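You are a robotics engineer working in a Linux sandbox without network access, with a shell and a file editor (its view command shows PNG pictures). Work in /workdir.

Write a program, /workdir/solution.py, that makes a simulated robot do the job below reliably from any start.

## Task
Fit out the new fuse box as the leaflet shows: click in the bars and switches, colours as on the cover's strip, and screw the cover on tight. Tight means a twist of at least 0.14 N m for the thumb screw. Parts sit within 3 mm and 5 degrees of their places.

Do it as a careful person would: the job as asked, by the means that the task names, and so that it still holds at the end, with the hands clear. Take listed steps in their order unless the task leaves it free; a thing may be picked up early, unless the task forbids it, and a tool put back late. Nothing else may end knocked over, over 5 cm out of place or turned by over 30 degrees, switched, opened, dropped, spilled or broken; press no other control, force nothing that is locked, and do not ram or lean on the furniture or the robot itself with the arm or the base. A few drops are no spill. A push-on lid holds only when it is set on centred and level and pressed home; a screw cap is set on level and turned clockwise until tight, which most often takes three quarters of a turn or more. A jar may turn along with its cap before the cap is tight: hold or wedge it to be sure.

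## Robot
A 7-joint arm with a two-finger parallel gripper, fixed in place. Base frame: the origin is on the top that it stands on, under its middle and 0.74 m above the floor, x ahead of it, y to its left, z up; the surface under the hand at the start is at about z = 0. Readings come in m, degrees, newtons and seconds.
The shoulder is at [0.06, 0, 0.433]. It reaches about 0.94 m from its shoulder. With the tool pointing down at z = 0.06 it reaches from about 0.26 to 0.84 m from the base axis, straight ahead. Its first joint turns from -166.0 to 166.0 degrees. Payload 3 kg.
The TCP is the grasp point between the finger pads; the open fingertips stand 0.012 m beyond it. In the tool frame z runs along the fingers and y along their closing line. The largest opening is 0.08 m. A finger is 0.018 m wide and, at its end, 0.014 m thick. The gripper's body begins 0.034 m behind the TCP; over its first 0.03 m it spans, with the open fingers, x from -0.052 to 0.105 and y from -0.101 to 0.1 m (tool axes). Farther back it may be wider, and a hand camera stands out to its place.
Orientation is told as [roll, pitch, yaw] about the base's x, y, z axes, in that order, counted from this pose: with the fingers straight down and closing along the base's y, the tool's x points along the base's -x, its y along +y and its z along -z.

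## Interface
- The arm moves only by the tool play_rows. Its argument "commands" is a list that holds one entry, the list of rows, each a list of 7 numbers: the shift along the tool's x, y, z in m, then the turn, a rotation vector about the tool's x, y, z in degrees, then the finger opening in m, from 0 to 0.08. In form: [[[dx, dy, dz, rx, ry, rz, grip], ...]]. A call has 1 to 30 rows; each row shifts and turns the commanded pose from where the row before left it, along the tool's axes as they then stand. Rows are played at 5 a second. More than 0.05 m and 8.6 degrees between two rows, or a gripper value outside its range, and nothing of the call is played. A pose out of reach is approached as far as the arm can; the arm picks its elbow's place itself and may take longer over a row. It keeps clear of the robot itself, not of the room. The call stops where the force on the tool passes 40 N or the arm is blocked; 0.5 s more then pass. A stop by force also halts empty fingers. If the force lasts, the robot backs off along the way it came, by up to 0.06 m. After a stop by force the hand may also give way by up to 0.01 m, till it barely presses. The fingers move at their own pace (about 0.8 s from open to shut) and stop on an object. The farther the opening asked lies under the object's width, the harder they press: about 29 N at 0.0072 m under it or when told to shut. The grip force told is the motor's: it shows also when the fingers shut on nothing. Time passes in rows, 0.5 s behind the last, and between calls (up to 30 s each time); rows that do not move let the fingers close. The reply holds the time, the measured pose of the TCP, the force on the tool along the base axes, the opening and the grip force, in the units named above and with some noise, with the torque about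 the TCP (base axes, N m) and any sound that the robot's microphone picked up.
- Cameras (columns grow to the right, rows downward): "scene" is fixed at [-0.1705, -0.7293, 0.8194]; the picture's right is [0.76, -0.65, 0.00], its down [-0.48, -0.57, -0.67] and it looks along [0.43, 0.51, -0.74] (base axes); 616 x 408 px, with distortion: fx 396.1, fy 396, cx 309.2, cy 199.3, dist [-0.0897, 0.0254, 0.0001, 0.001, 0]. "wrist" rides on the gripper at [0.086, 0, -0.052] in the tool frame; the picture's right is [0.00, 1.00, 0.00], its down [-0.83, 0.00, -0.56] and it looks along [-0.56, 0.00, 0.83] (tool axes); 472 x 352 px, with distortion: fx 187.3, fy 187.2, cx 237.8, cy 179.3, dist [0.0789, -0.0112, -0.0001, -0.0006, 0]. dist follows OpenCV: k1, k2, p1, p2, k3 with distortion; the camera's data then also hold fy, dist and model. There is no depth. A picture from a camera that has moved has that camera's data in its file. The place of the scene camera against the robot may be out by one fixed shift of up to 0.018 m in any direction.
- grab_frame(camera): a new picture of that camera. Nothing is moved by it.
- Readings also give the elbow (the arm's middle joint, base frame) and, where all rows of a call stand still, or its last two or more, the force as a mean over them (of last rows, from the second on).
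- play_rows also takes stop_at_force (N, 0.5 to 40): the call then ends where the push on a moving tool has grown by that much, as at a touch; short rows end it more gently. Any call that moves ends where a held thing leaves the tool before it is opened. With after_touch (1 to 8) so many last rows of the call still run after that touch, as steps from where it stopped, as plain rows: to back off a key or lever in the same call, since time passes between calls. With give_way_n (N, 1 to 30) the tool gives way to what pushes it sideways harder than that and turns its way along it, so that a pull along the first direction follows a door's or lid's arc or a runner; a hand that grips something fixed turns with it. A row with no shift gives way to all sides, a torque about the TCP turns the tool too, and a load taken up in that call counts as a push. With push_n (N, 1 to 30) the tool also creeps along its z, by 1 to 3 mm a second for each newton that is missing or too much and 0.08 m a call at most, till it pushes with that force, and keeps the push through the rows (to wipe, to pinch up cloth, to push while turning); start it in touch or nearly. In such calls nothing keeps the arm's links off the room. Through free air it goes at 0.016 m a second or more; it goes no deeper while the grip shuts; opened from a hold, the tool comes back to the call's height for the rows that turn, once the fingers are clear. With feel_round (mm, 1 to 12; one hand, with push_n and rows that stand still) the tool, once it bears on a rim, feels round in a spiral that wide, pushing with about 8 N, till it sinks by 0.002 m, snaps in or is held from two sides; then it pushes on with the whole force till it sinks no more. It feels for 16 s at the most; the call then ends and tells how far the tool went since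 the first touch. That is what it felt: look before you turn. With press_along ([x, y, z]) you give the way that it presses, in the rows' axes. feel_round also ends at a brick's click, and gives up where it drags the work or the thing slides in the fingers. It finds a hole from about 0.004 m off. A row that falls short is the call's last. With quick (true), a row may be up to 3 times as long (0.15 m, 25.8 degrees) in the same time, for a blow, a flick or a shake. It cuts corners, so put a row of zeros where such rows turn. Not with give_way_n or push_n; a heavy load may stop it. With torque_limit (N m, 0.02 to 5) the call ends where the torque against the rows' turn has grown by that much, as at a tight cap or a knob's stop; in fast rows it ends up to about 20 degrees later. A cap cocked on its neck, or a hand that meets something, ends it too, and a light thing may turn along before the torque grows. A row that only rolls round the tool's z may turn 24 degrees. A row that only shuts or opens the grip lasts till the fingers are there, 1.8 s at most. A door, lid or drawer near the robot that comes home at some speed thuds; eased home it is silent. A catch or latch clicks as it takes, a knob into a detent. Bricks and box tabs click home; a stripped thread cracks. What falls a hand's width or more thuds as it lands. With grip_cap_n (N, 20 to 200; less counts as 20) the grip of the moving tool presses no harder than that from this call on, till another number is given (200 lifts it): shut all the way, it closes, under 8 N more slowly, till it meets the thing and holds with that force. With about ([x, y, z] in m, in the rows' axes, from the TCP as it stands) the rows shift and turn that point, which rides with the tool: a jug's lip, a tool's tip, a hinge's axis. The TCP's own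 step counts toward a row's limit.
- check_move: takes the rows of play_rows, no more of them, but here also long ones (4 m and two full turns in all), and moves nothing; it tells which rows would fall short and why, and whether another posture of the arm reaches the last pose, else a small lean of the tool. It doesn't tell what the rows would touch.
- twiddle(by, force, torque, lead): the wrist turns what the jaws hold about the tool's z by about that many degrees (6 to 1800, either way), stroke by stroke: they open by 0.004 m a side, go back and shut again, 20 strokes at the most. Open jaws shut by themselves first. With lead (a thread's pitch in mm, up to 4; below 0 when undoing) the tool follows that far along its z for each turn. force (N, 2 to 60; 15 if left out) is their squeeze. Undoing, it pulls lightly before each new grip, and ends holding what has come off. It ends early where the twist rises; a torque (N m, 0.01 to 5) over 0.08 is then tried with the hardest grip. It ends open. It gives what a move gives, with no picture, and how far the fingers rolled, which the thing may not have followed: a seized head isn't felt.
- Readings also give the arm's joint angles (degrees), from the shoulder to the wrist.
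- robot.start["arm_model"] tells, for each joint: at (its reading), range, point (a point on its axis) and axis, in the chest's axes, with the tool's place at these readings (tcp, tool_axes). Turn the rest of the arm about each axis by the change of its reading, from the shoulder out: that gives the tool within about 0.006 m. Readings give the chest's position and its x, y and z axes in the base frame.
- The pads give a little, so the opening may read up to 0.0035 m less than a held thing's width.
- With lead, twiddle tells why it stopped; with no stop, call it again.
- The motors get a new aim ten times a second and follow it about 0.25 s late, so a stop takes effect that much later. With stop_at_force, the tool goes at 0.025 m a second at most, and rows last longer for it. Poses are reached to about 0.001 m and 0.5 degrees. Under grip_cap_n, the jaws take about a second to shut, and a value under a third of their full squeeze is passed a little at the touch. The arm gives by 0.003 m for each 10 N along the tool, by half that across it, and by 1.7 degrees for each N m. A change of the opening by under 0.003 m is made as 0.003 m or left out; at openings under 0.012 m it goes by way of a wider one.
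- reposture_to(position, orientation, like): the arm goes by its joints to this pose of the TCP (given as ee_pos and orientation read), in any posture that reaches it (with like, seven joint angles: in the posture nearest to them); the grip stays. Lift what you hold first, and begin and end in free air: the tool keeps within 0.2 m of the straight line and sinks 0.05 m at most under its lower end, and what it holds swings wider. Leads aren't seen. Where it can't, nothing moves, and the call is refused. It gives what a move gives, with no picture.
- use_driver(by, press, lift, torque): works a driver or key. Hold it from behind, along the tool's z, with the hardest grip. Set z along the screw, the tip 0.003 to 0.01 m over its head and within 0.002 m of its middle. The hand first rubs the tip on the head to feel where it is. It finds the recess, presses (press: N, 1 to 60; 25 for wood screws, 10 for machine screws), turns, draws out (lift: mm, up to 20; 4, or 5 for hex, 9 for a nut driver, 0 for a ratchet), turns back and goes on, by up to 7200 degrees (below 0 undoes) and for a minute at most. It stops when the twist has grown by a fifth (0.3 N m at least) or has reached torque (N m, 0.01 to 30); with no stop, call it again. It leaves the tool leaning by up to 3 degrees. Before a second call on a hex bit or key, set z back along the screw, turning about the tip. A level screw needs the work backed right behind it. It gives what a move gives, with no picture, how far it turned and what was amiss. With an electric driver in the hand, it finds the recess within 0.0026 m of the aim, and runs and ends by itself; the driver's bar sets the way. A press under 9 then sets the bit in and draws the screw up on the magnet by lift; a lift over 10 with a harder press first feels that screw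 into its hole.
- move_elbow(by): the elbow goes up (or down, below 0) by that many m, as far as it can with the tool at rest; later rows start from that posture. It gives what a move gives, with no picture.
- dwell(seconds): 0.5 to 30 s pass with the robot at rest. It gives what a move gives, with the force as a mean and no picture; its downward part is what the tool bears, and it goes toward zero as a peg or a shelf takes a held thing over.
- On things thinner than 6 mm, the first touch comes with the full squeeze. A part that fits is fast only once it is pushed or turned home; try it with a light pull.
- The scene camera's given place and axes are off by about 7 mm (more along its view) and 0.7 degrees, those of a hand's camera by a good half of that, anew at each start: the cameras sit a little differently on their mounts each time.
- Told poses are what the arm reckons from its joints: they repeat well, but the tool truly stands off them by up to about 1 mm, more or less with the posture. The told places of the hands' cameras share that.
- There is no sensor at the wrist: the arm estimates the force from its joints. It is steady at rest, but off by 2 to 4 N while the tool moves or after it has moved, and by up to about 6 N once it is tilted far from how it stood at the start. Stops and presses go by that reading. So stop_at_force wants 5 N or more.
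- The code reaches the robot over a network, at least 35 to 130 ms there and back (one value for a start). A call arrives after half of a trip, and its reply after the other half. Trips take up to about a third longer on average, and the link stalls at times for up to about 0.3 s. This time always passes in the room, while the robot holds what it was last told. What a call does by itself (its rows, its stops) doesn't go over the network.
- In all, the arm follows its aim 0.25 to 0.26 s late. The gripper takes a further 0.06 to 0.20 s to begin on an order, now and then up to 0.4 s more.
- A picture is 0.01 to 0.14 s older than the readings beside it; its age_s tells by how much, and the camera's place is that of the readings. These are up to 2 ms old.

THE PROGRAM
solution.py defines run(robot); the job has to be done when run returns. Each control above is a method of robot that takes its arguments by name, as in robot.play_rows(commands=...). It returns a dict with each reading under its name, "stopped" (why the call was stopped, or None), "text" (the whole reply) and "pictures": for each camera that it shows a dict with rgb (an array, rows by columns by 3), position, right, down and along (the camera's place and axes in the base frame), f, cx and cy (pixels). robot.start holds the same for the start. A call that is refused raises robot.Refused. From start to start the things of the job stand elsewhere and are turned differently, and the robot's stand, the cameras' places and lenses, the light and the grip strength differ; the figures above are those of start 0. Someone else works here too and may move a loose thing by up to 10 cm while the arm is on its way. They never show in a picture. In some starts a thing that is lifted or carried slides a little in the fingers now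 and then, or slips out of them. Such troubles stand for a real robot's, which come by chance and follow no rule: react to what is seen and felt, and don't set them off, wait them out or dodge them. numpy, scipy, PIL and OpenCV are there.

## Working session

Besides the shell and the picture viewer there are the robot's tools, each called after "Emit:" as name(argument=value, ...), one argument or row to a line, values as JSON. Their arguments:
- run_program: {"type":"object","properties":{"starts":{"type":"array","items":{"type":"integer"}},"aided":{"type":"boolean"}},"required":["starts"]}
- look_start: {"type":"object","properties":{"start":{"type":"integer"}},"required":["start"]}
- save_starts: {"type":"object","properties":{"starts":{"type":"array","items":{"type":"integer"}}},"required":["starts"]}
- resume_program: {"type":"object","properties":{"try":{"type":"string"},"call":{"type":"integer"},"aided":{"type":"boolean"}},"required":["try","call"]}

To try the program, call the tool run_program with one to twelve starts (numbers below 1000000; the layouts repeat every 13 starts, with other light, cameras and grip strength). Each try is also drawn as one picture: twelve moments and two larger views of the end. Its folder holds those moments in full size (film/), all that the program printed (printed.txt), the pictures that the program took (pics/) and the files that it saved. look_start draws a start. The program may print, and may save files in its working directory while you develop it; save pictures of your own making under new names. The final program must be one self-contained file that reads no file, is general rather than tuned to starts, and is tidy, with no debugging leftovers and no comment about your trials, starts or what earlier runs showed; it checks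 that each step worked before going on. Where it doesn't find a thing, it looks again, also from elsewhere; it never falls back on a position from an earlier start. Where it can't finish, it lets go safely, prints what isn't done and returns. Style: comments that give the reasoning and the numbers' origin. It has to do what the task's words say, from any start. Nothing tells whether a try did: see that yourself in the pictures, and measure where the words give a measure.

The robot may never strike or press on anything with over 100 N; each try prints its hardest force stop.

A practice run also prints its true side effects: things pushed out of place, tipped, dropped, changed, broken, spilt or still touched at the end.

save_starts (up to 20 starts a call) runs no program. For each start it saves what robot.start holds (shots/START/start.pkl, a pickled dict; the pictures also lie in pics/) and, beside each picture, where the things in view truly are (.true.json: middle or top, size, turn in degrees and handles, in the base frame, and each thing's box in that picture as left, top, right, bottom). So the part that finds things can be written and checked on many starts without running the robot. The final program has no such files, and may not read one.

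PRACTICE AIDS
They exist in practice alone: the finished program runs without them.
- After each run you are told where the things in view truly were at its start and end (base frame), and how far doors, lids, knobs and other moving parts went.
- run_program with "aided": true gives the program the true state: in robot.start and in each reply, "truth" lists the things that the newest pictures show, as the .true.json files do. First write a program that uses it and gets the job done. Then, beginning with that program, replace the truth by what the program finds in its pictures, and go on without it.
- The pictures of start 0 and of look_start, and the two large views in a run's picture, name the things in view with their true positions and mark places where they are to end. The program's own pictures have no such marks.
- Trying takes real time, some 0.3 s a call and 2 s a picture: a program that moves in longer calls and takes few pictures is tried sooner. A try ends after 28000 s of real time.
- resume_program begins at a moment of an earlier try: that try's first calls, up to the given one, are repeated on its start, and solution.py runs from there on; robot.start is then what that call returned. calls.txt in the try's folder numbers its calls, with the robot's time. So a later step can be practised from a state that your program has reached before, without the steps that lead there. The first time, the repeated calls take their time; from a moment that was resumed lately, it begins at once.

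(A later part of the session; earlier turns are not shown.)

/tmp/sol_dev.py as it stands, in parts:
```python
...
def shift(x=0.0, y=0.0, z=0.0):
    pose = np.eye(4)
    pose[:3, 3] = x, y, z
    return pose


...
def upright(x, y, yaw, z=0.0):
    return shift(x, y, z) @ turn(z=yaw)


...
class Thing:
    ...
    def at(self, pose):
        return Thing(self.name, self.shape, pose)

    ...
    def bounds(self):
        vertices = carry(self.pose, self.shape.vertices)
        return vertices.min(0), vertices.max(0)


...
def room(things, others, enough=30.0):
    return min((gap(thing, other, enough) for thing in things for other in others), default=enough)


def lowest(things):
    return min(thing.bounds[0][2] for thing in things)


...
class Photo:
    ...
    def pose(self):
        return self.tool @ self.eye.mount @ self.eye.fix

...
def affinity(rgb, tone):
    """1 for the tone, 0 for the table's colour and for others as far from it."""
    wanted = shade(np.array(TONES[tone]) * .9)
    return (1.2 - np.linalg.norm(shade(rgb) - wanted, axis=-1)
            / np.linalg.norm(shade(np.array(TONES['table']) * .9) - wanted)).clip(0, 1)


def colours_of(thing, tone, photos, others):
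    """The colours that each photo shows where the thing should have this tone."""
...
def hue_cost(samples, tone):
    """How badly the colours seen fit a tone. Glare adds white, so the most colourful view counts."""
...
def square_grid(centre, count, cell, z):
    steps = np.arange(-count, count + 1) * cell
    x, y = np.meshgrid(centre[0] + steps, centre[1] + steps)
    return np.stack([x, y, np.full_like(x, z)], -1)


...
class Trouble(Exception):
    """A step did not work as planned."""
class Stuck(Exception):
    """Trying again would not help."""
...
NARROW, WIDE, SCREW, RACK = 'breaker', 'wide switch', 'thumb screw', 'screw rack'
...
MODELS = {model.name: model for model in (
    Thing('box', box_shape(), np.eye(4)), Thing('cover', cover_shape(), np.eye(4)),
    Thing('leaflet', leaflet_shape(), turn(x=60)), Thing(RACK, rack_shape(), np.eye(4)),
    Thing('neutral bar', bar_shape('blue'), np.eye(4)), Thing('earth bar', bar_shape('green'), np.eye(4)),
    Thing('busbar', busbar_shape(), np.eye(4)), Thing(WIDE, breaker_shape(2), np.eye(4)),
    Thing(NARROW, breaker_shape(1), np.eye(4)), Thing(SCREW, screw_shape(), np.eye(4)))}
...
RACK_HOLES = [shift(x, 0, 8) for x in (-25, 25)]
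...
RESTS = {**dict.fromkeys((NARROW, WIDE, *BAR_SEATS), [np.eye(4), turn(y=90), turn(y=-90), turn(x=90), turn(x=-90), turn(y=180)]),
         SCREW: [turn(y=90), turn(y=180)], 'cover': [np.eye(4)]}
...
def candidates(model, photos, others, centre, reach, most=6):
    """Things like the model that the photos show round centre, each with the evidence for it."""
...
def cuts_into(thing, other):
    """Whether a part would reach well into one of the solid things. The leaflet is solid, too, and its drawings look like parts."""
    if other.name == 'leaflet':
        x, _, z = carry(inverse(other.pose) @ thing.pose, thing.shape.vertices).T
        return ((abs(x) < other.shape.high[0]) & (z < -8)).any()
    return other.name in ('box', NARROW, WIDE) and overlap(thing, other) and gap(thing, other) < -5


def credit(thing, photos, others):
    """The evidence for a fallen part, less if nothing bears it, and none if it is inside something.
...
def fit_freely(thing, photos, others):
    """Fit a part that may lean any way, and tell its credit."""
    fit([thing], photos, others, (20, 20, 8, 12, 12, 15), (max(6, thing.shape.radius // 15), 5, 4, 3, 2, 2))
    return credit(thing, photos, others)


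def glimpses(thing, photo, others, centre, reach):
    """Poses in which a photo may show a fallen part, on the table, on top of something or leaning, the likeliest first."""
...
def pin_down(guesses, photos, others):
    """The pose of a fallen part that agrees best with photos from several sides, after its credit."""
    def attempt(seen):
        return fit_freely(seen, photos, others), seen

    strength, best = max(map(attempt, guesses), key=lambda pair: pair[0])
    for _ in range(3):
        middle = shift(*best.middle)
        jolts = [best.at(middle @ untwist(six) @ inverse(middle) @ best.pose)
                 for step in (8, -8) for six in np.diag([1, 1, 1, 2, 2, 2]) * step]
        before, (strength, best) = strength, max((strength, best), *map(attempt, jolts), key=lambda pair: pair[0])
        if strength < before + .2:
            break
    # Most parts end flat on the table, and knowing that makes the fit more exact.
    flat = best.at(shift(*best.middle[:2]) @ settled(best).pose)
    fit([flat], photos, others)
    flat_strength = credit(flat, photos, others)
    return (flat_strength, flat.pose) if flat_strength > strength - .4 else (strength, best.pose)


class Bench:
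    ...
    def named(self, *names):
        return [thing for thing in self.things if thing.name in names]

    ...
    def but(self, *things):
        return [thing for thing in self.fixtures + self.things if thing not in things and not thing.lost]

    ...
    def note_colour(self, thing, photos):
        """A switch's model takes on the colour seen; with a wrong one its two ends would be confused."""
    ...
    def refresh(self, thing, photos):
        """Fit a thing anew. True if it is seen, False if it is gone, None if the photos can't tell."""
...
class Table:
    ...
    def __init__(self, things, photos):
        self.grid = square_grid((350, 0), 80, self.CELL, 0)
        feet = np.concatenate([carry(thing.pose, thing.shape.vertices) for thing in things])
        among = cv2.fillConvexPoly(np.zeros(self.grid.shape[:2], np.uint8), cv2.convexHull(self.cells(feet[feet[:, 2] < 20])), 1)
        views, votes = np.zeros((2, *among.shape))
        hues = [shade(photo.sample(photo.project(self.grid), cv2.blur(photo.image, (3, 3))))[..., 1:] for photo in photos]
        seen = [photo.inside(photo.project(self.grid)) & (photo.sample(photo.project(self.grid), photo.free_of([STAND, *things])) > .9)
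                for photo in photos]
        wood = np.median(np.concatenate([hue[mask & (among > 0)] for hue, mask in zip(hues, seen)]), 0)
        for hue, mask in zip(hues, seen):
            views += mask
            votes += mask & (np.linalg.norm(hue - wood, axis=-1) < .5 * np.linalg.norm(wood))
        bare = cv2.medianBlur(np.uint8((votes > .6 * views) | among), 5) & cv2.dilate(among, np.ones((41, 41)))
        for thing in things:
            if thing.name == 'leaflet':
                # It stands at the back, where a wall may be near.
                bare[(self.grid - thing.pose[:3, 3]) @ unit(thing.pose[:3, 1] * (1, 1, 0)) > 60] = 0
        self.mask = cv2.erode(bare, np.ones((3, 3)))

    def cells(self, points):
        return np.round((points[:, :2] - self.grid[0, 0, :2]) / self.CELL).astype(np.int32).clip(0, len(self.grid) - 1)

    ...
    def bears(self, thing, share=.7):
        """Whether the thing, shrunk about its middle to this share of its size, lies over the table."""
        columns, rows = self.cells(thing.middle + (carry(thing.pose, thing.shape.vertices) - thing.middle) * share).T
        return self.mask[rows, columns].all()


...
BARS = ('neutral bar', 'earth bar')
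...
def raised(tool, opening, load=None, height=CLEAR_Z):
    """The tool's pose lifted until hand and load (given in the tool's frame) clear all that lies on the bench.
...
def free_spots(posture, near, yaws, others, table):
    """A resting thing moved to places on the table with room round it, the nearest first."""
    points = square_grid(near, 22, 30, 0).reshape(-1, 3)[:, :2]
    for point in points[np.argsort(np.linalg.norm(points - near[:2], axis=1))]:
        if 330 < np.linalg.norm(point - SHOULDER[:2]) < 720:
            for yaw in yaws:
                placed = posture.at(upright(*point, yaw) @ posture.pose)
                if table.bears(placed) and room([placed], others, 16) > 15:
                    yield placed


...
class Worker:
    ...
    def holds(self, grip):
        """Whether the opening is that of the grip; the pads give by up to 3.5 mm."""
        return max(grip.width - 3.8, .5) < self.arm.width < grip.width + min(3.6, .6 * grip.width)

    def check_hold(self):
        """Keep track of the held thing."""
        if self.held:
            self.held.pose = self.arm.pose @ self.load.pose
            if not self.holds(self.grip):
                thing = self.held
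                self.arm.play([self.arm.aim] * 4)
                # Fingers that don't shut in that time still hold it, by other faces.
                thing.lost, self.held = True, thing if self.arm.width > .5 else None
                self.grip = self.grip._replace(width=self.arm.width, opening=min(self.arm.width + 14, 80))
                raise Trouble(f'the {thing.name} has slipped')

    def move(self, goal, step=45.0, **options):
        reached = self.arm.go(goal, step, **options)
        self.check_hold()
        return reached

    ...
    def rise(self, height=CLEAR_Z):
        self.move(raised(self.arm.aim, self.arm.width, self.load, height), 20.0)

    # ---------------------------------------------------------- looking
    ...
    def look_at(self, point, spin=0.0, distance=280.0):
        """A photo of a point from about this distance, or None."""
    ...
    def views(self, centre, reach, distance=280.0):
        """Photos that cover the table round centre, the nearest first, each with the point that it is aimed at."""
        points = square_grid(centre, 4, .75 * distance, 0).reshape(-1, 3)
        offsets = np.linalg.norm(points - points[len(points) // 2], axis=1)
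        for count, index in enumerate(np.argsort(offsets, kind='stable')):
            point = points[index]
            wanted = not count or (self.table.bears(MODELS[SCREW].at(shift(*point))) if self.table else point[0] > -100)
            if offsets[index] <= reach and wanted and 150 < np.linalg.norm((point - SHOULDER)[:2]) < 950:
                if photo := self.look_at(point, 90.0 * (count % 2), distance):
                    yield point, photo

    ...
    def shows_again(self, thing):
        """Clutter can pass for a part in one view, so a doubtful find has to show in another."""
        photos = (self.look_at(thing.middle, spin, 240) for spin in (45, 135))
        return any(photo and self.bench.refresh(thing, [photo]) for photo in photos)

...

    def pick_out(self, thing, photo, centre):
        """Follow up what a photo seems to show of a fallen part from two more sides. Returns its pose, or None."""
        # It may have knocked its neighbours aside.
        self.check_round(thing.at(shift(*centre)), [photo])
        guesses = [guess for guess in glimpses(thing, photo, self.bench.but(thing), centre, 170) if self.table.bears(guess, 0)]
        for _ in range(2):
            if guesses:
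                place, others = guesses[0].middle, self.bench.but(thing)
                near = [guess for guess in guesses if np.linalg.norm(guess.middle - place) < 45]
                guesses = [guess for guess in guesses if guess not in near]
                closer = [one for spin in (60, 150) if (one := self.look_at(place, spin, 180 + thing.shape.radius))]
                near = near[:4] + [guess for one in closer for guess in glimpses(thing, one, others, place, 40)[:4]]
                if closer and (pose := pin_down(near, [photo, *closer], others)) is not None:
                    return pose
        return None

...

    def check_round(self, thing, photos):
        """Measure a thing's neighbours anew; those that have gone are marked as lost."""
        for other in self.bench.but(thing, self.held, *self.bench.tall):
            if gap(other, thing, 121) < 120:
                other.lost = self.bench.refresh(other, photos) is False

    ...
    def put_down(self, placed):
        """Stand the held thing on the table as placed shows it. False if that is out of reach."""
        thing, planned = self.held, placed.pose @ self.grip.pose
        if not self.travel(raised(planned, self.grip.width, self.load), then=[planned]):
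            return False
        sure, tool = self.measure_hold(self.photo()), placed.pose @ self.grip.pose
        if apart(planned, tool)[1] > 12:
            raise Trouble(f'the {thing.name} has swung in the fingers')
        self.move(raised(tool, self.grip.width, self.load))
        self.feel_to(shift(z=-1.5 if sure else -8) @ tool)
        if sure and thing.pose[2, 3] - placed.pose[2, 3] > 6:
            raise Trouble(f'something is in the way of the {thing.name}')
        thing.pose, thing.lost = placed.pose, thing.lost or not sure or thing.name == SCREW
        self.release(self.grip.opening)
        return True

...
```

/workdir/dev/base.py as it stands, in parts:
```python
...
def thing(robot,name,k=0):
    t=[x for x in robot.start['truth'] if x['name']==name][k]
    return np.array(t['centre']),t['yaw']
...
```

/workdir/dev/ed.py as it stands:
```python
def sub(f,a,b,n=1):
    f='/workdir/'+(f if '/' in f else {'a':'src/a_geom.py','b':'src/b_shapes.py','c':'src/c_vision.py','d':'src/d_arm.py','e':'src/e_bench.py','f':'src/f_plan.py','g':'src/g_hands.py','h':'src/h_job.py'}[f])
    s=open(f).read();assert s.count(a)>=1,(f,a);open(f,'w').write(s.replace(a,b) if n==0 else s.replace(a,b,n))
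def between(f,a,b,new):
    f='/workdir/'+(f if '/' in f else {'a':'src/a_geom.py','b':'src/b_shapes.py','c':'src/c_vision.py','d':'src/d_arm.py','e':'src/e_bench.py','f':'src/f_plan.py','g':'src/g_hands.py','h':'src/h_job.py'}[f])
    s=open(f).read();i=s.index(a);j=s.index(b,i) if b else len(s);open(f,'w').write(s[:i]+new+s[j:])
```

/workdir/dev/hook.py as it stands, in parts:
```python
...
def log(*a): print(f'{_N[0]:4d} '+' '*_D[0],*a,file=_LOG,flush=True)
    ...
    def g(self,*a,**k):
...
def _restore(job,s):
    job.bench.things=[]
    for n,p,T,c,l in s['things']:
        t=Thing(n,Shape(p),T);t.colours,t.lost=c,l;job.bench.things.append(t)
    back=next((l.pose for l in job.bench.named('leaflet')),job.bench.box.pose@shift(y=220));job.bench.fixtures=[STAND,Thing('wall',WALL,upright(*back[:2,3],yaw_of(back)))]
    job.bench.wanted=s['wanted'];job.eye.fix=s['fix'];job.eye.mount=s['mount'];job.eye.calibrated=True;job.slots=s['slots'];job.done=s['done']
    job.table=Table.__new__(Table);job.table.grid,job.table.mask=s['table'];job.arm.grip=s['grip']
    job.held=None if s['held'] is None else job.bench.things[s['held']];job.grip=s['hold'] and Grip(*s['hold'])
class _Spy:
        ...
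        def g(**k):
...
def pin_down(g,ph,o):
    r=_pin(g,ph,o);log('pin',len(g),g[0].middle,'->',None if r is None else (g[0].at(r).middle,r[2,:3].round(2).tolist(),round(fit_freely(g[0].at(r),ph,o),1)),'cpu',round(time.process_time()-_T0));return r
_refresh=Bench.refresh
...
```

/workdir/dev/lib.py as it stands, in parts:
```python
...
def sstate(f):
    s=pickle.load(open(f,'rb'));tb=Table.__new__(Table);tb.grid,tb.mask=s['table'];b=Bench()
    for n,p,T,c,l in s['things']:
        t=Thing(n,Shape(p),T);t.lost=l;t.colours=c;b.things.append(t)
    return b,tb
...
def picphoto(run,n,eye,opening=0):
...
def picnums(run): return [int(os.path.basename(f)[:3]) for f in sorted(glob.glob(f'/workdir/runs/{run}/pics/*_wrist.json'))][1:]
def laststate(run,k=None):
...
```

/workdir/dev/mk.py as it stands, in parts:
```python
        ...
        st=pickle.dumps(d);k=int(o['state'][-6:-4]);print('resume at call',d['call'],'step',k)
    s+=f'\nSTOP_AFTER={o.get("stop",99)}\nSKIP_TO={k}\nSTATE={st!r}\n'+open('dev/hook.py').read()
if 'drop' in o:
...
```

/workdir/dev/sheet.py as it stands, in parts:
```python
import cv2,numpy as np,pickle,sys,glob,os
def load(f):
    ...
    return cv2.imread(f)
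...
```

View /workdir/v/a.png

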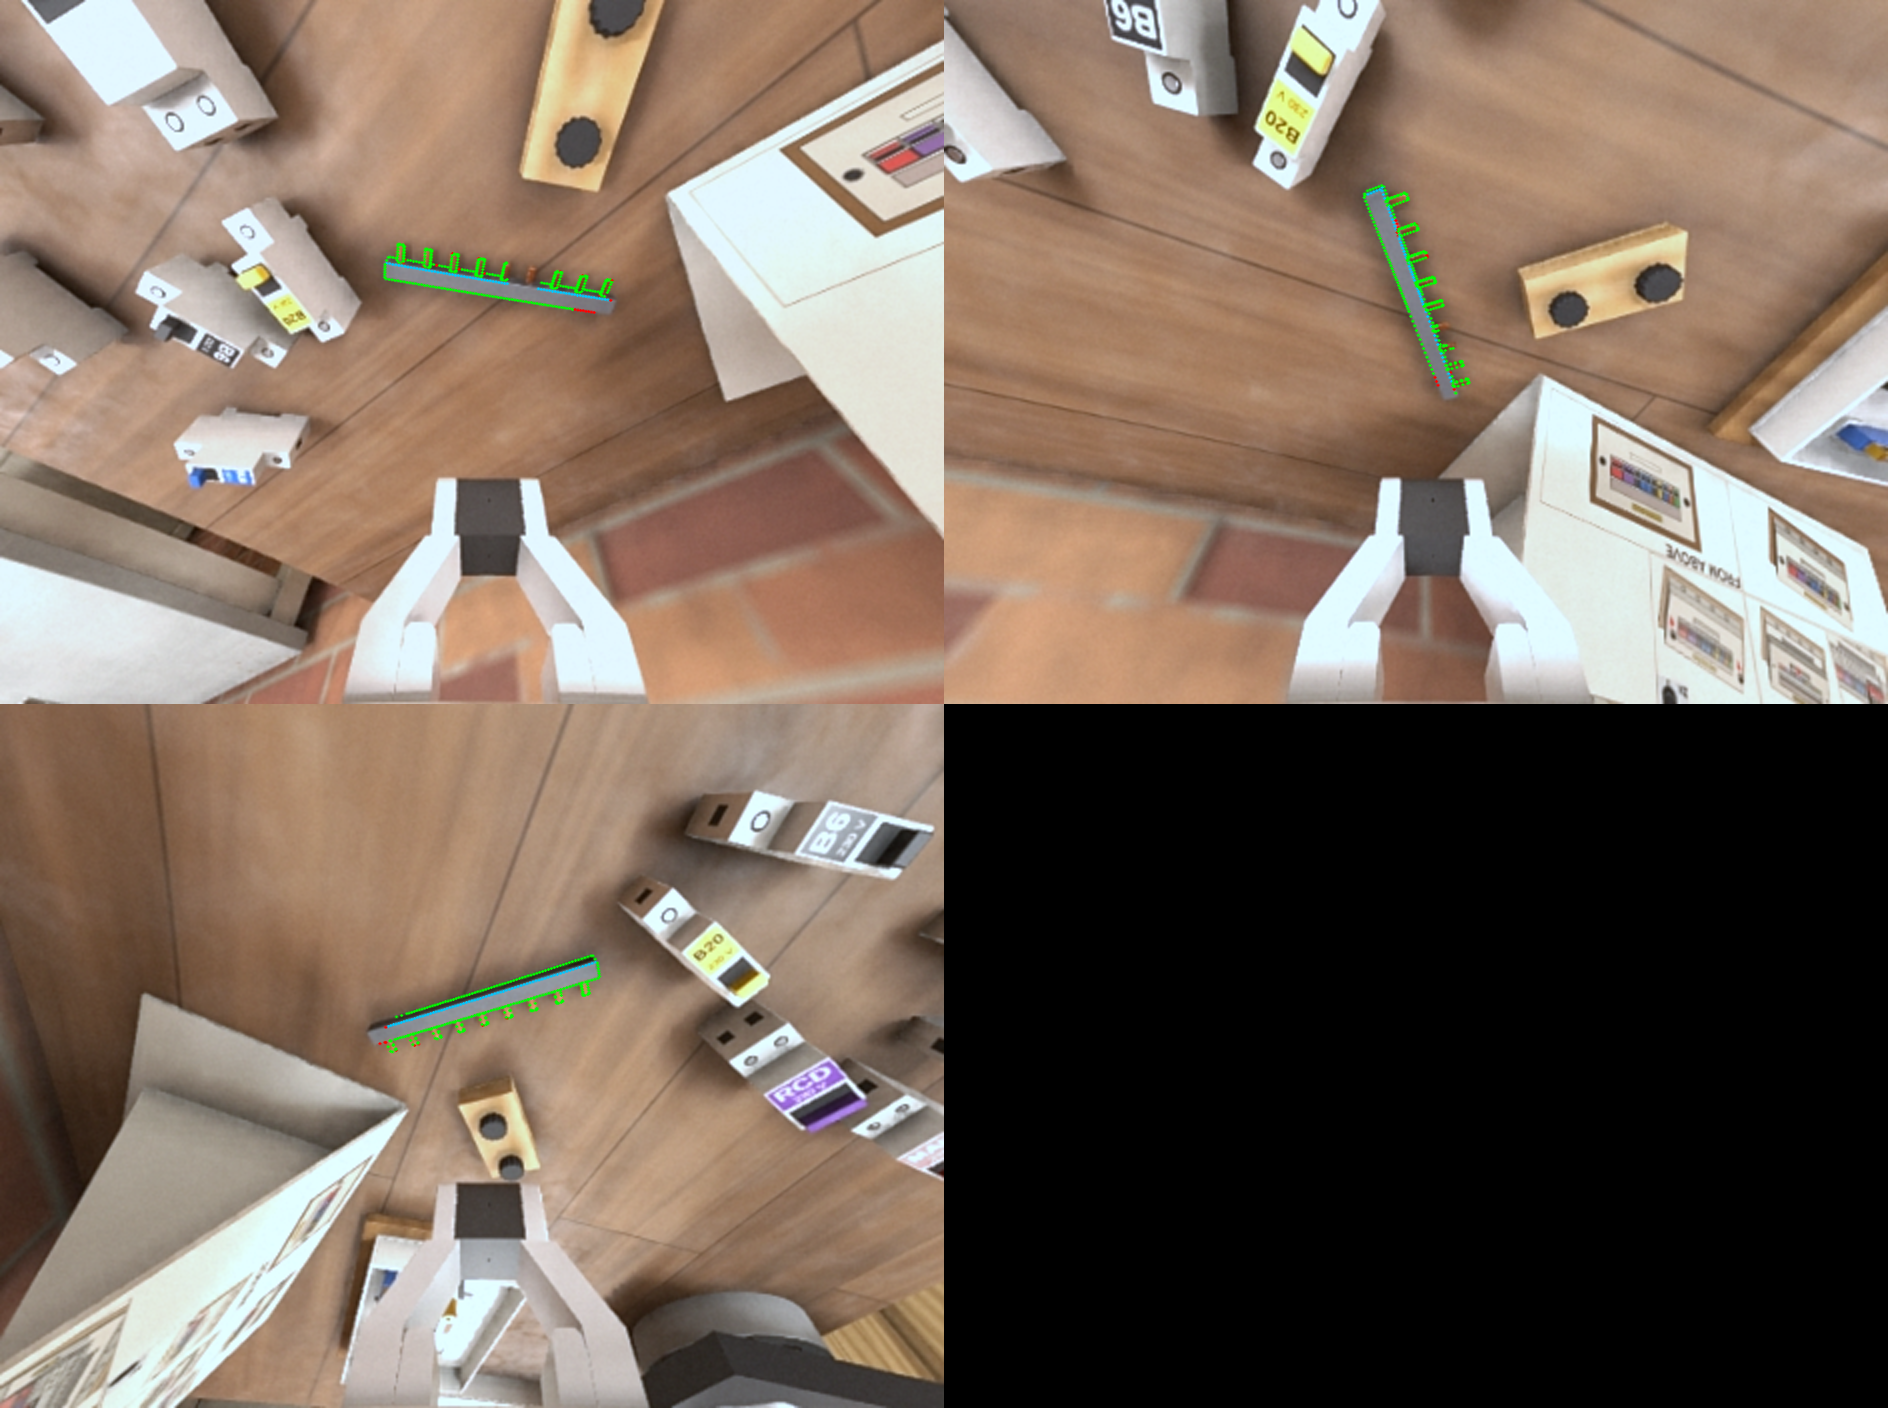

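```bash
cd /workdir/dev; cat > e_.py <<'EOF'
from ed import *
sub('e',"(abs(x) < other.shape.high[0]) & (z < -8)","(abs(x) < other.shape.high[0] - 40) & (z < -8)")
sub('e','"""The pose of a fallen part that agrees best with photos from several sides, after its credit."""','"""Credit and pose of the best fit of a fallen part to photos from several sides."""')
sub('e',"""        self.mask = cv2.erode(bare, np.ones((3, 3)))
""","""        self.mask = cv2.erode(bare, np.ones((3, 3)))
        # Spots that seemed free until a part was lowered on to something there.
        self.taken = []
""")
sub('f',"room([placed], others, 16) > 15:\n                    yield placed","room([placed], others + table.taken, 16) > 15:\n                    yield placed")
sub('g',"""            raise Trouble(f'something is in the way""","""            self.table.taken.append(placed)
            raise Trouble(f'something is in the way""")
sub('g',"min(3.6, .6 * grip.width)","np.clip(.6 * grip.width, 1.6, 3.6)")
sub('g',"""                thing.lost, self.held = True, thing if self.arm.width > .5 else None
""","""                thing.lost, self.held = True, thing if self.arm.width > .5 else None
                thing.pose = shift(z=-lowest([thing])) @ thing.pose
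""")
sub('g',"""        self.move(raised(self.arm.aim, self.arm.width, self.load, height), 20.0)
""","""        \"\"\"Go up until all is clear, also a busbar that stands on end.\"\"\"
        tops = [bar.bounds[1][2] + 8 for bar in self.bench.named('busbar') if bar is not self.held]
        self.move(raised(self.arm.aim, self.arm.width, self.load, max([height, *tops])), 20.0)
""")
between('g','    def pick_out(','    def check_round(','''    def pick_out(self, thing, photo, centre, enough):
        """Follow up what a photo seems to show of a fallen part from two more sides. Returns the best credit and its pose."""
        # It may have knocked its neighbours aside.
        self.check_round(thing.at(shift(*centre)), [photo])
        guesses = [guess for guess in glimpses(thing, photo, self.bench.but(thing), centre, 170) if self.table.bears(guess, 0)]
        best = 0, None
        for _ in range(2):
            if guesses and best[0] <= enough:
                place, others = guesses[0].middle, self.bench.but(thing)
                near = [guess for guess in guesses if np.linalg.norm(guess.middle - place) < 45]
                guesses = [guess for guess in guesses if guess not in near]
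                closer = [one for spin in (60, 150) if (one := self.look_at(place, spin, 180 + thing.shape.radius))]
                near = near[:4] + [guess for one in closer for guess in glimpses(thing, one, others, place, 40)[:4]]
                if closer:
                    best = max(best, pin_down(near, [photo, *closer], others), key=lambda pair: pair[0])
        return best

    def find_again(self, thing):
        """Search for a thing that is not where it was: round its old place first, then ever farther.

        Returns the last photo."""
        bench, old, thing.lost = self.bench, thing.middle * (1, 1, 0), True
        if thing.name == SCREW:
            # A screw stands only in its rack, which may have been moved with it.
            rack = bench.named(RACK)[0]
            photo = self.find_again(rack)
            for hole in RACK_HOLES:
                seen = thing.at(rack.pose @ hole)
                if room([seen], bench.but(rack, thing), 1) > 0 and bench.refresh(seen, [photo]):
                    thing.pose, thing.lost = seen.pose, False
                    return photo
        distance = 380.0 if thing.shape.radius > 120 else 280.0
        sides = ((old, photo) for spin in (90, 170) if (photo := self.look_at(old, spin, distance)))
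        # A real part earns a credit of 3 or more, the small screw of 2. Less will do only as the search drags on.
        best, enough = (0, None), 2 if thing.name == SCREW else 3
        for point, photo in itertools.chain(self.views(old, 0, distance), sides, self.views(old, 1300, distance),
                                            self.views(old, 300, .7 * distance)):
            if thing.name in ('box', 'cover', RACK):
                found = candidates(thing.at(np.eye(4)), [photo], bench.but(thing, *bench.named(SCREW)), point, 170, 3)
                best = next(((math.inf, seen.pose) for strength, seen in found
                             if self.table.bears(seen, 0) and (strength > 2.5 or self.shows_again(seen))), best)
            if best[0] <= enough and thing.name in RESTS:
                best = max(best, self.pick_out(thing, photo, point, enough), key=lambda pair: pair[0])
            if best[0] > enough:
                # Several lost parts of one kind may be taken for each other.
                twins = [other for other in bench.named(thing.name) if other.lost]
                for other in twins if len(twins) > 1 else ():
                    other.colours = []
                thing.pose, thing.lost, thing.fresh = best[1], False, True
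                bench.note_colour(thing, [photo])
                return photo
            enough = max(enough - .15, 1.5)
        raise Stuck(f'the {thing.name} is nowhere to be seen')

''')
sub('g',"points = square_grid(centre, 4, .75 * distance, 0)","points = square_grid(centre, 6, .75 * distance, 0)")
sub('dev/hook.py',"log('pin',len(g),g[0].middle,'->',None if r is None else (g[0].at(r).middle,r[2,:3].round(2).tolist(),round(fit_freely(g[0].at(r),ph,o),1))","log('pin',len(g),g[0].middle,'->',(g[0].at(r[1]).middle,r[1][2,:3].round(2).tolist(),round(r[0],1))")
sub('dev/hook.py',"job.table.grid,job.table.mask=s['table'];","job.table.grid,job.table.mask=s['table'];job.table.taken=[];")
sub('dev/lib.py',"tb.grid,tb.mask=s['table']\n    return eye,b,tb","tb.grid,tb.mask=s['table'];tb.taken=[]\n    return eye,b,tb")
EOF
python e_.py; grep -n "Table.__new__" *.py | cut -c1-120; cat > t65.py <<'EOF'
from lib import *
for d in sorted(glob.glob('/workdir/runs/'+sys.argv[1]+'*')):
    run=d.split('/')[-1]
    try: eye,b,tb=laststate(run,1)
    except Exception as e: continue
    ph=[picphoto(run,n,eye) for n in picnums(run)[:13]];out=[]
    for t in b.named(*BARS,'busbar',RACK):
        c=colours_of(t,t.shape.tone,ph,b.but(t))
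        out.append(f"{t.name[:3]} n{len(c)} a{np.median(affinity(np.concatenate(c),t.shape.tone)):.2f} h{hue_cost(c,t.shape.tone):.2f}" if c else '-')
    print(run,*out,sep=' | ')
    if run=='040_start81':
        ph=[picphoto('039_start81',n,eye) for n in picnums('039_start81')[:13]];t=MODELS['neutral bar'].at(upright(27.2,-832.7,71.6));c=colours_of(t,'blue',ph,b.but())
        print('ghost',len(c),np.median(affinity(np.concatenate(c),'blue')),hue_cost(c,'blue'))
EOF
export OMP_NUM_THREADS=1; (python t65.py 031; python t65.py 040) > /tmp/o1 2>&1 & python t65.py 034; python t65.py 027; wait; cat /tmp/o1
```

```text
hook.py:36:    job.table=Table.__new__(Table);job.table.grid,job.table.mask=s['table'];job.table.taken=[];job.arm.grip=s
lib.py:101:    s=pickle.load(open(f,'rb'));tb=Table.__new__(Table);tb.grid,tb.mask=s['table'];b=Bench()
lib.py:116:    tb=Table.__new__(Table);tb.grid,tb.mask=s['table'];tb.taken=[]
t16.py:2:s=pickle.load(open('/workdir/runs/012_start11/s04.pkl','rb'));tb=Table.__new__(Table);tb.grid,tb.mask=s['table'
034_start62 | scr n9 a0.60 h0.05 | bus n11 a0.67 h0.85 | ear n10 a0.96 h0.09 | neu n8 a0.99 h0.04
034_start63 | bus n9 a0.88 h0.92 | ear n6 a0.95 h0.06 | scr n7 a0.77 h0.05 | neu n5 a0.96 h0.13
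034_start64 | bus n9 a0.91 h0.85 | neu n8 a0.90 h0.03 | ear n8 a0.95 h0.02 | scr n9 a0.72 h0.09
034_start65 | scr n9 a0.86 h0.04 | bus n11 a0.97 h0.85 | ear n8 a0.94 h0.10 | neu n10 a0.91 h0.08
034_start66 | scr n9 a0.83 h0.01 | bus n11 a0.88 h0.75 | ear n10 a0.85 h0.03 | neu n10 a0.77 h0.02
034_start67 | bus n9 a0.85 h0.89 | scr n8 a0.81 h0.10 | ear n7 a0.97 h0.04 | neu n4 a1.00 h0.12
034_start68 | scr n8 a0.90 h0.03 | bus n11 a0.94 h0.87 | ear n10 a0.85 h0.09 | neu n9 a0.98 h0.06
034_start69 | scr n10 a0.86 h0.04 | ear n8 a0.97 h0.05 | bus n11 a0.98 h0.77 | neu n9 a0.92 h0.00
034_start70 | scr n9 a0.86 h0.01 | bus n11 a0.95 h0.82 | ear n10 a0.90 h0.05 | neu n7 a0.83 h0.08
034_start71 | scr n8 a0.84 h0.05 | bus n11 a0.83 h0.94 | neu n8 a0.85 h0.12 | ear n8 a0.85 h0.20
034_start72 | scr n9 a0.84 h0.05 | bus n11 a0.95 h0.78 | ear n10 a0.97 h0.12 | neu n9 a0.95 h0.01
034_start73 | scr n10 a0.87 h0.03 | bus n11 a0.89 h0.87 | ear n10 a0.87 h0.01 | neu n9 a0.93 h0.02
027_start39 | scr n9 a0.77 h0.06 | bus n11 a0.97 h0.70 | ear n9 a0.94 h0.09 | neu n10 a0.91 h0.08
027_start40 | scr n9 a0.82 h0.01 | bus n11 a0.83 h0.78 | ear n10 a0.85 h0.04 | neu n10 a0.80 h0.03
027_start42 | scr n8 a0.86 h0.05 | bus n11 a0.95 h0.83 | ear n10 a0.90 h0.08 | neu n9 a0.94 h0.07
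027_start43 | scr n11 a0.84 h0.00 | bus n11 a0.92 h0.80 | ear n8 a0.95 h0.06 | neu n8 a0.92 h0.03
027_start44 | scr n9 a0.83 h0.02 | bus n11 a0.92 h0.83 | ear n10 a0.95 h0.06 | neu n8 a0.87 h0.04
027_start45 | scr n8 a0.82 h0.01 | bus n11 a0.85 h0.87 | ear n8 a0.80 h0.32 | neu n7 a0.88 h0.18
027_start46 | scr n9 a0.76 h0.09 | bus n11 a0.83 h0.89 | ear n10 a0.95 h0.11 | neu n9 a0.97 h0.00
027_start47 | scr n9 a0.81 h0.01 | bus n11 a0.88 h0.83 | ear n10 a0.85 h0.02 | neu n9 a0.94 h0.01
027_start48 | scr n9 a0.65 h0.02 | bus n11 a0.64 h0.76 | neu n8 a1.00 h0.07 | ear n9 a0.92 h0.12
027_start49 | scr n9 a0.87 h0.00 | bus n11 a0.94 h0.79 | ear n10 a1.00 h0.02 | neu n9 a0.93 h0.02
031_start50 | bus n9 a0.92 h0.86 | ear n6 a0.92 h0.08 | scr n7 a0.70 h0.00 | neu n5 a0.90 h0.12
031_start51 | bus n9 a0.94 h0.83 | neu n6 a0.93 h0.08 | scr n8 a0.75 h0.08 | ear n7 a0.97 h0.01
031_start52 | scr n9 a0.70 h0.05 | bus n11 a0.92 h0.84 | ear n9 a0.97 h0.07 | neu n10 a0.90 h0.01
031_start53 | scr n9 a0.85 h0.06 | bus n11 a0.91 h0.86 | ear n10 a0.83 h0.07 | neu n10 a0.76 h0.01
031_start54 | scr n8 a0.84 h0.04 | ear n7 a0.98 h0.08 | neu n5 a0.97 h0.12 | bus n9 a0.80 h0.90
031_start55 | scr n8 a0.77 h0.06 | bus n11 a0.78 h0.81 | ear n10 a0.86 h0.14 | neu n9 a0.99 h0.06
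031_start56 | scr n11 a0.81 h0.08 | bus n11 a0.90 h0.74 | ear n9 a0.94 h0.07 | neu n8 a0.94 h0.03
031_start57 | scr n9 a0.83 h0.02 | bus n11 a0.93 h0.86 | ear n10 a0.91 h0.06 | neu n7 a0.82 h0.11
031_start58 | scr n8 a0.86 h0.09 | bus n11 a0.92 h0.81 | neu n7 a0.85 h0.14 | ear n8 a0.80 h0.23
031_start59 | scr n9 a0.86 h0.03 | bus n11 a0.93 h0.85 | ear n10 a0.94 h0.11 | neu n9 a0.93 h0.03
031_start60 | scr n9 a0.78 h0.03 | bus n11 a0.82 h0.75 | ear n10 a0.88 h0.03 | neu n9 a0.97 h0.07
031_start61 | scr n9 a0.80 h0.02 | bus n11 a0.90 h0.79 | ear n9 a0.94 h0.12 | neu n8 a0.96 h0.01
040_start80 | bus n9 a0.90 h0.72 | scr n8 a0.79 h0.04 | ear n7 a0.98 h0.04 | neu n4 a0.97 h0.03
040_start81 | scr n8 a0.88 h0.04 | bus n11 a0.97 h0.83 | ear n10 a0.88 h0.13 | neu n9 a0.96 h0.05
ghost 2 0.3916404321117654 1.2151533395759229
040_start83 | scr n9 a0.85 h0.05 | bus n11 a0.88 h0.88 | ear n10 a0.97 h0.06 | neu n6 a0.89 h0.04
```

```bash
cd /workdir; ls; wc -l src/*; grep -n "def candidates" -A60 src/e_bench.py
```

```text
dev
log.txt
pics
runs
shots
solution.py
src
src_025
src_027
src_031
src_034
src_039
start0
v
    93 src/a_geom.py
   245 src/b_shapes.py
   343 src/c_vision.py
   180 src/d_arm.py
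   289 src/e_bench.py
   346 src/f_plan.py
   354 src/g_hands.py
   337 src/h_job.py
  2187 total
50:def candidates(model, photos, others, centre, reach, most=6):
51-    """Things like the model that the photos show round centre, each with the evidence for it."""
52-    found, eye = [], photos[0].eye
53-    finder, fix = Finder(model, photos, others), eye.fix
54-    coarse = round(finder.cell * 1.3)
55-    # One long edge, such as the table's, fits any model whose other edges are out of view.
56-    poses = [pose for _, pose in finder.search(centre, reach)
57-             if np.linalg.norm((pose[:3, 3] - SHOULDER)[:2]) < 920 and in_view(model.at(pose), photos, others) > .65]
58-    for pose in poses[:most]:
59-        if finder.cell > 5:
60-            pose = max(finder.peaks(pose[:2, 3], 40), key=lambda peak: peak[0], default=(0, pose))[1]
61-        for flip in (0, 180) if len(finder.yaws) < 36 else (0,):
62-            thing = model.at(pose @ turn(z=flip))
63-            (share,), (count,) = fit([thing], photos, others, radii=(coarse, .7 * coarse, 4, 3, 2, 2),
64-                                     calibrate=not eye.calibrated)
65-            if (evidence(share, count) > 1 and not any(overlap(thing, other) for other in others)
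66-                    and in_view(thing, photos, others) > .6):
67-                colours = colours_of(thing, model.shape.tone, photos, others)
68-                # A nearly whole outline counts even where shade or print spoils the colour.
69-                if evidence(share, count) > 4 or colours and np.median(affinity(np.concatenate(colours), model.shape.tone)) > .3:
70-                    found.append((evidence(share, count), thing))
71-            eye.fix = fix
72-    return sorted(found, key=lambda pair: -pair[0])
73-
74-
75-def cuts_into(thing, other):
76-    """Whether a part would reach well into one of the solid things. The leaflet is solid, too, and its drawings look like parts."""
77-    if other.name == 'leaflet':
78-        x, _, z = carry(inverse(other.pose) @ thing.pose, thing.shape.vertices).T
79-        return ((abs(x) < other.shape.high[0] - 40) & (z < -8)).any()
80-    return other.name in ('box', NARROW, WIDE) and overlap(thing, other) and gap(thing, other) < -5
81-
82-
83-def credit(thing, photos, others):
84-    """The evidence for a fallen part, less if nothing bears it, and none if it is inside something.
85-
86-    An edge counts for it only if it wouldn't be there without it: a white part can be made up from the box's edges."""
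87-    colours = colours_of(thing, thing.shape.tone, photos, others)
88-    if (not colours or np.median(affinity(np.concatenate(colours), thing.shape.tone)) < .3 or in_view(thing, photos, others) < .55
89-            or any(cuts_into(thing, other) for other in others)):
90-        return 0.0
91-    hits = misses = 0
92-    for photo in photos:
93-        outline, origin = Outline(photo, thing, others), photo.pose[:3, 3]
94-        if len(outline.points):
95-            outline.match(2)
96-            rays, aside = unit(carry(thing.pose, outline.points) - origin), outline.across * 2 / photo.focal[0]
97-            left, right = (render(origin, unit(rays + side * aside), others)[1] for side in (-1, 1))
98-            met = outline.found & (abs(outline.offsets) < 1)
99-            hits += (outline.strong & met & (abs(left - right).max(1) < .2)).sum()
100-            misses += (outline.strong & ~met).sum()
101-    afloat = min(lowest([thing]), room([thing], [other for other in others if other.name not in ('leaflet', 'wall')]))
102-    return evidence(hits / max(hits + misses, 1), (hits + misses) / len(photos)) - max(abs(afloat) - 3, 0) / 8
103-
104-
105-def fit_freely(thing, photos, others):
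106-    """Fit a part that may lean any way, and tell its credit."""
107-    fit([thing], photos, others, (20, 20, 8, 12, 12, 15), (max(6, thing.shape.radius // 15), 5, 4, 3, 2, 2))
108-    return credit(thing, photos, others)
109-
110-
```

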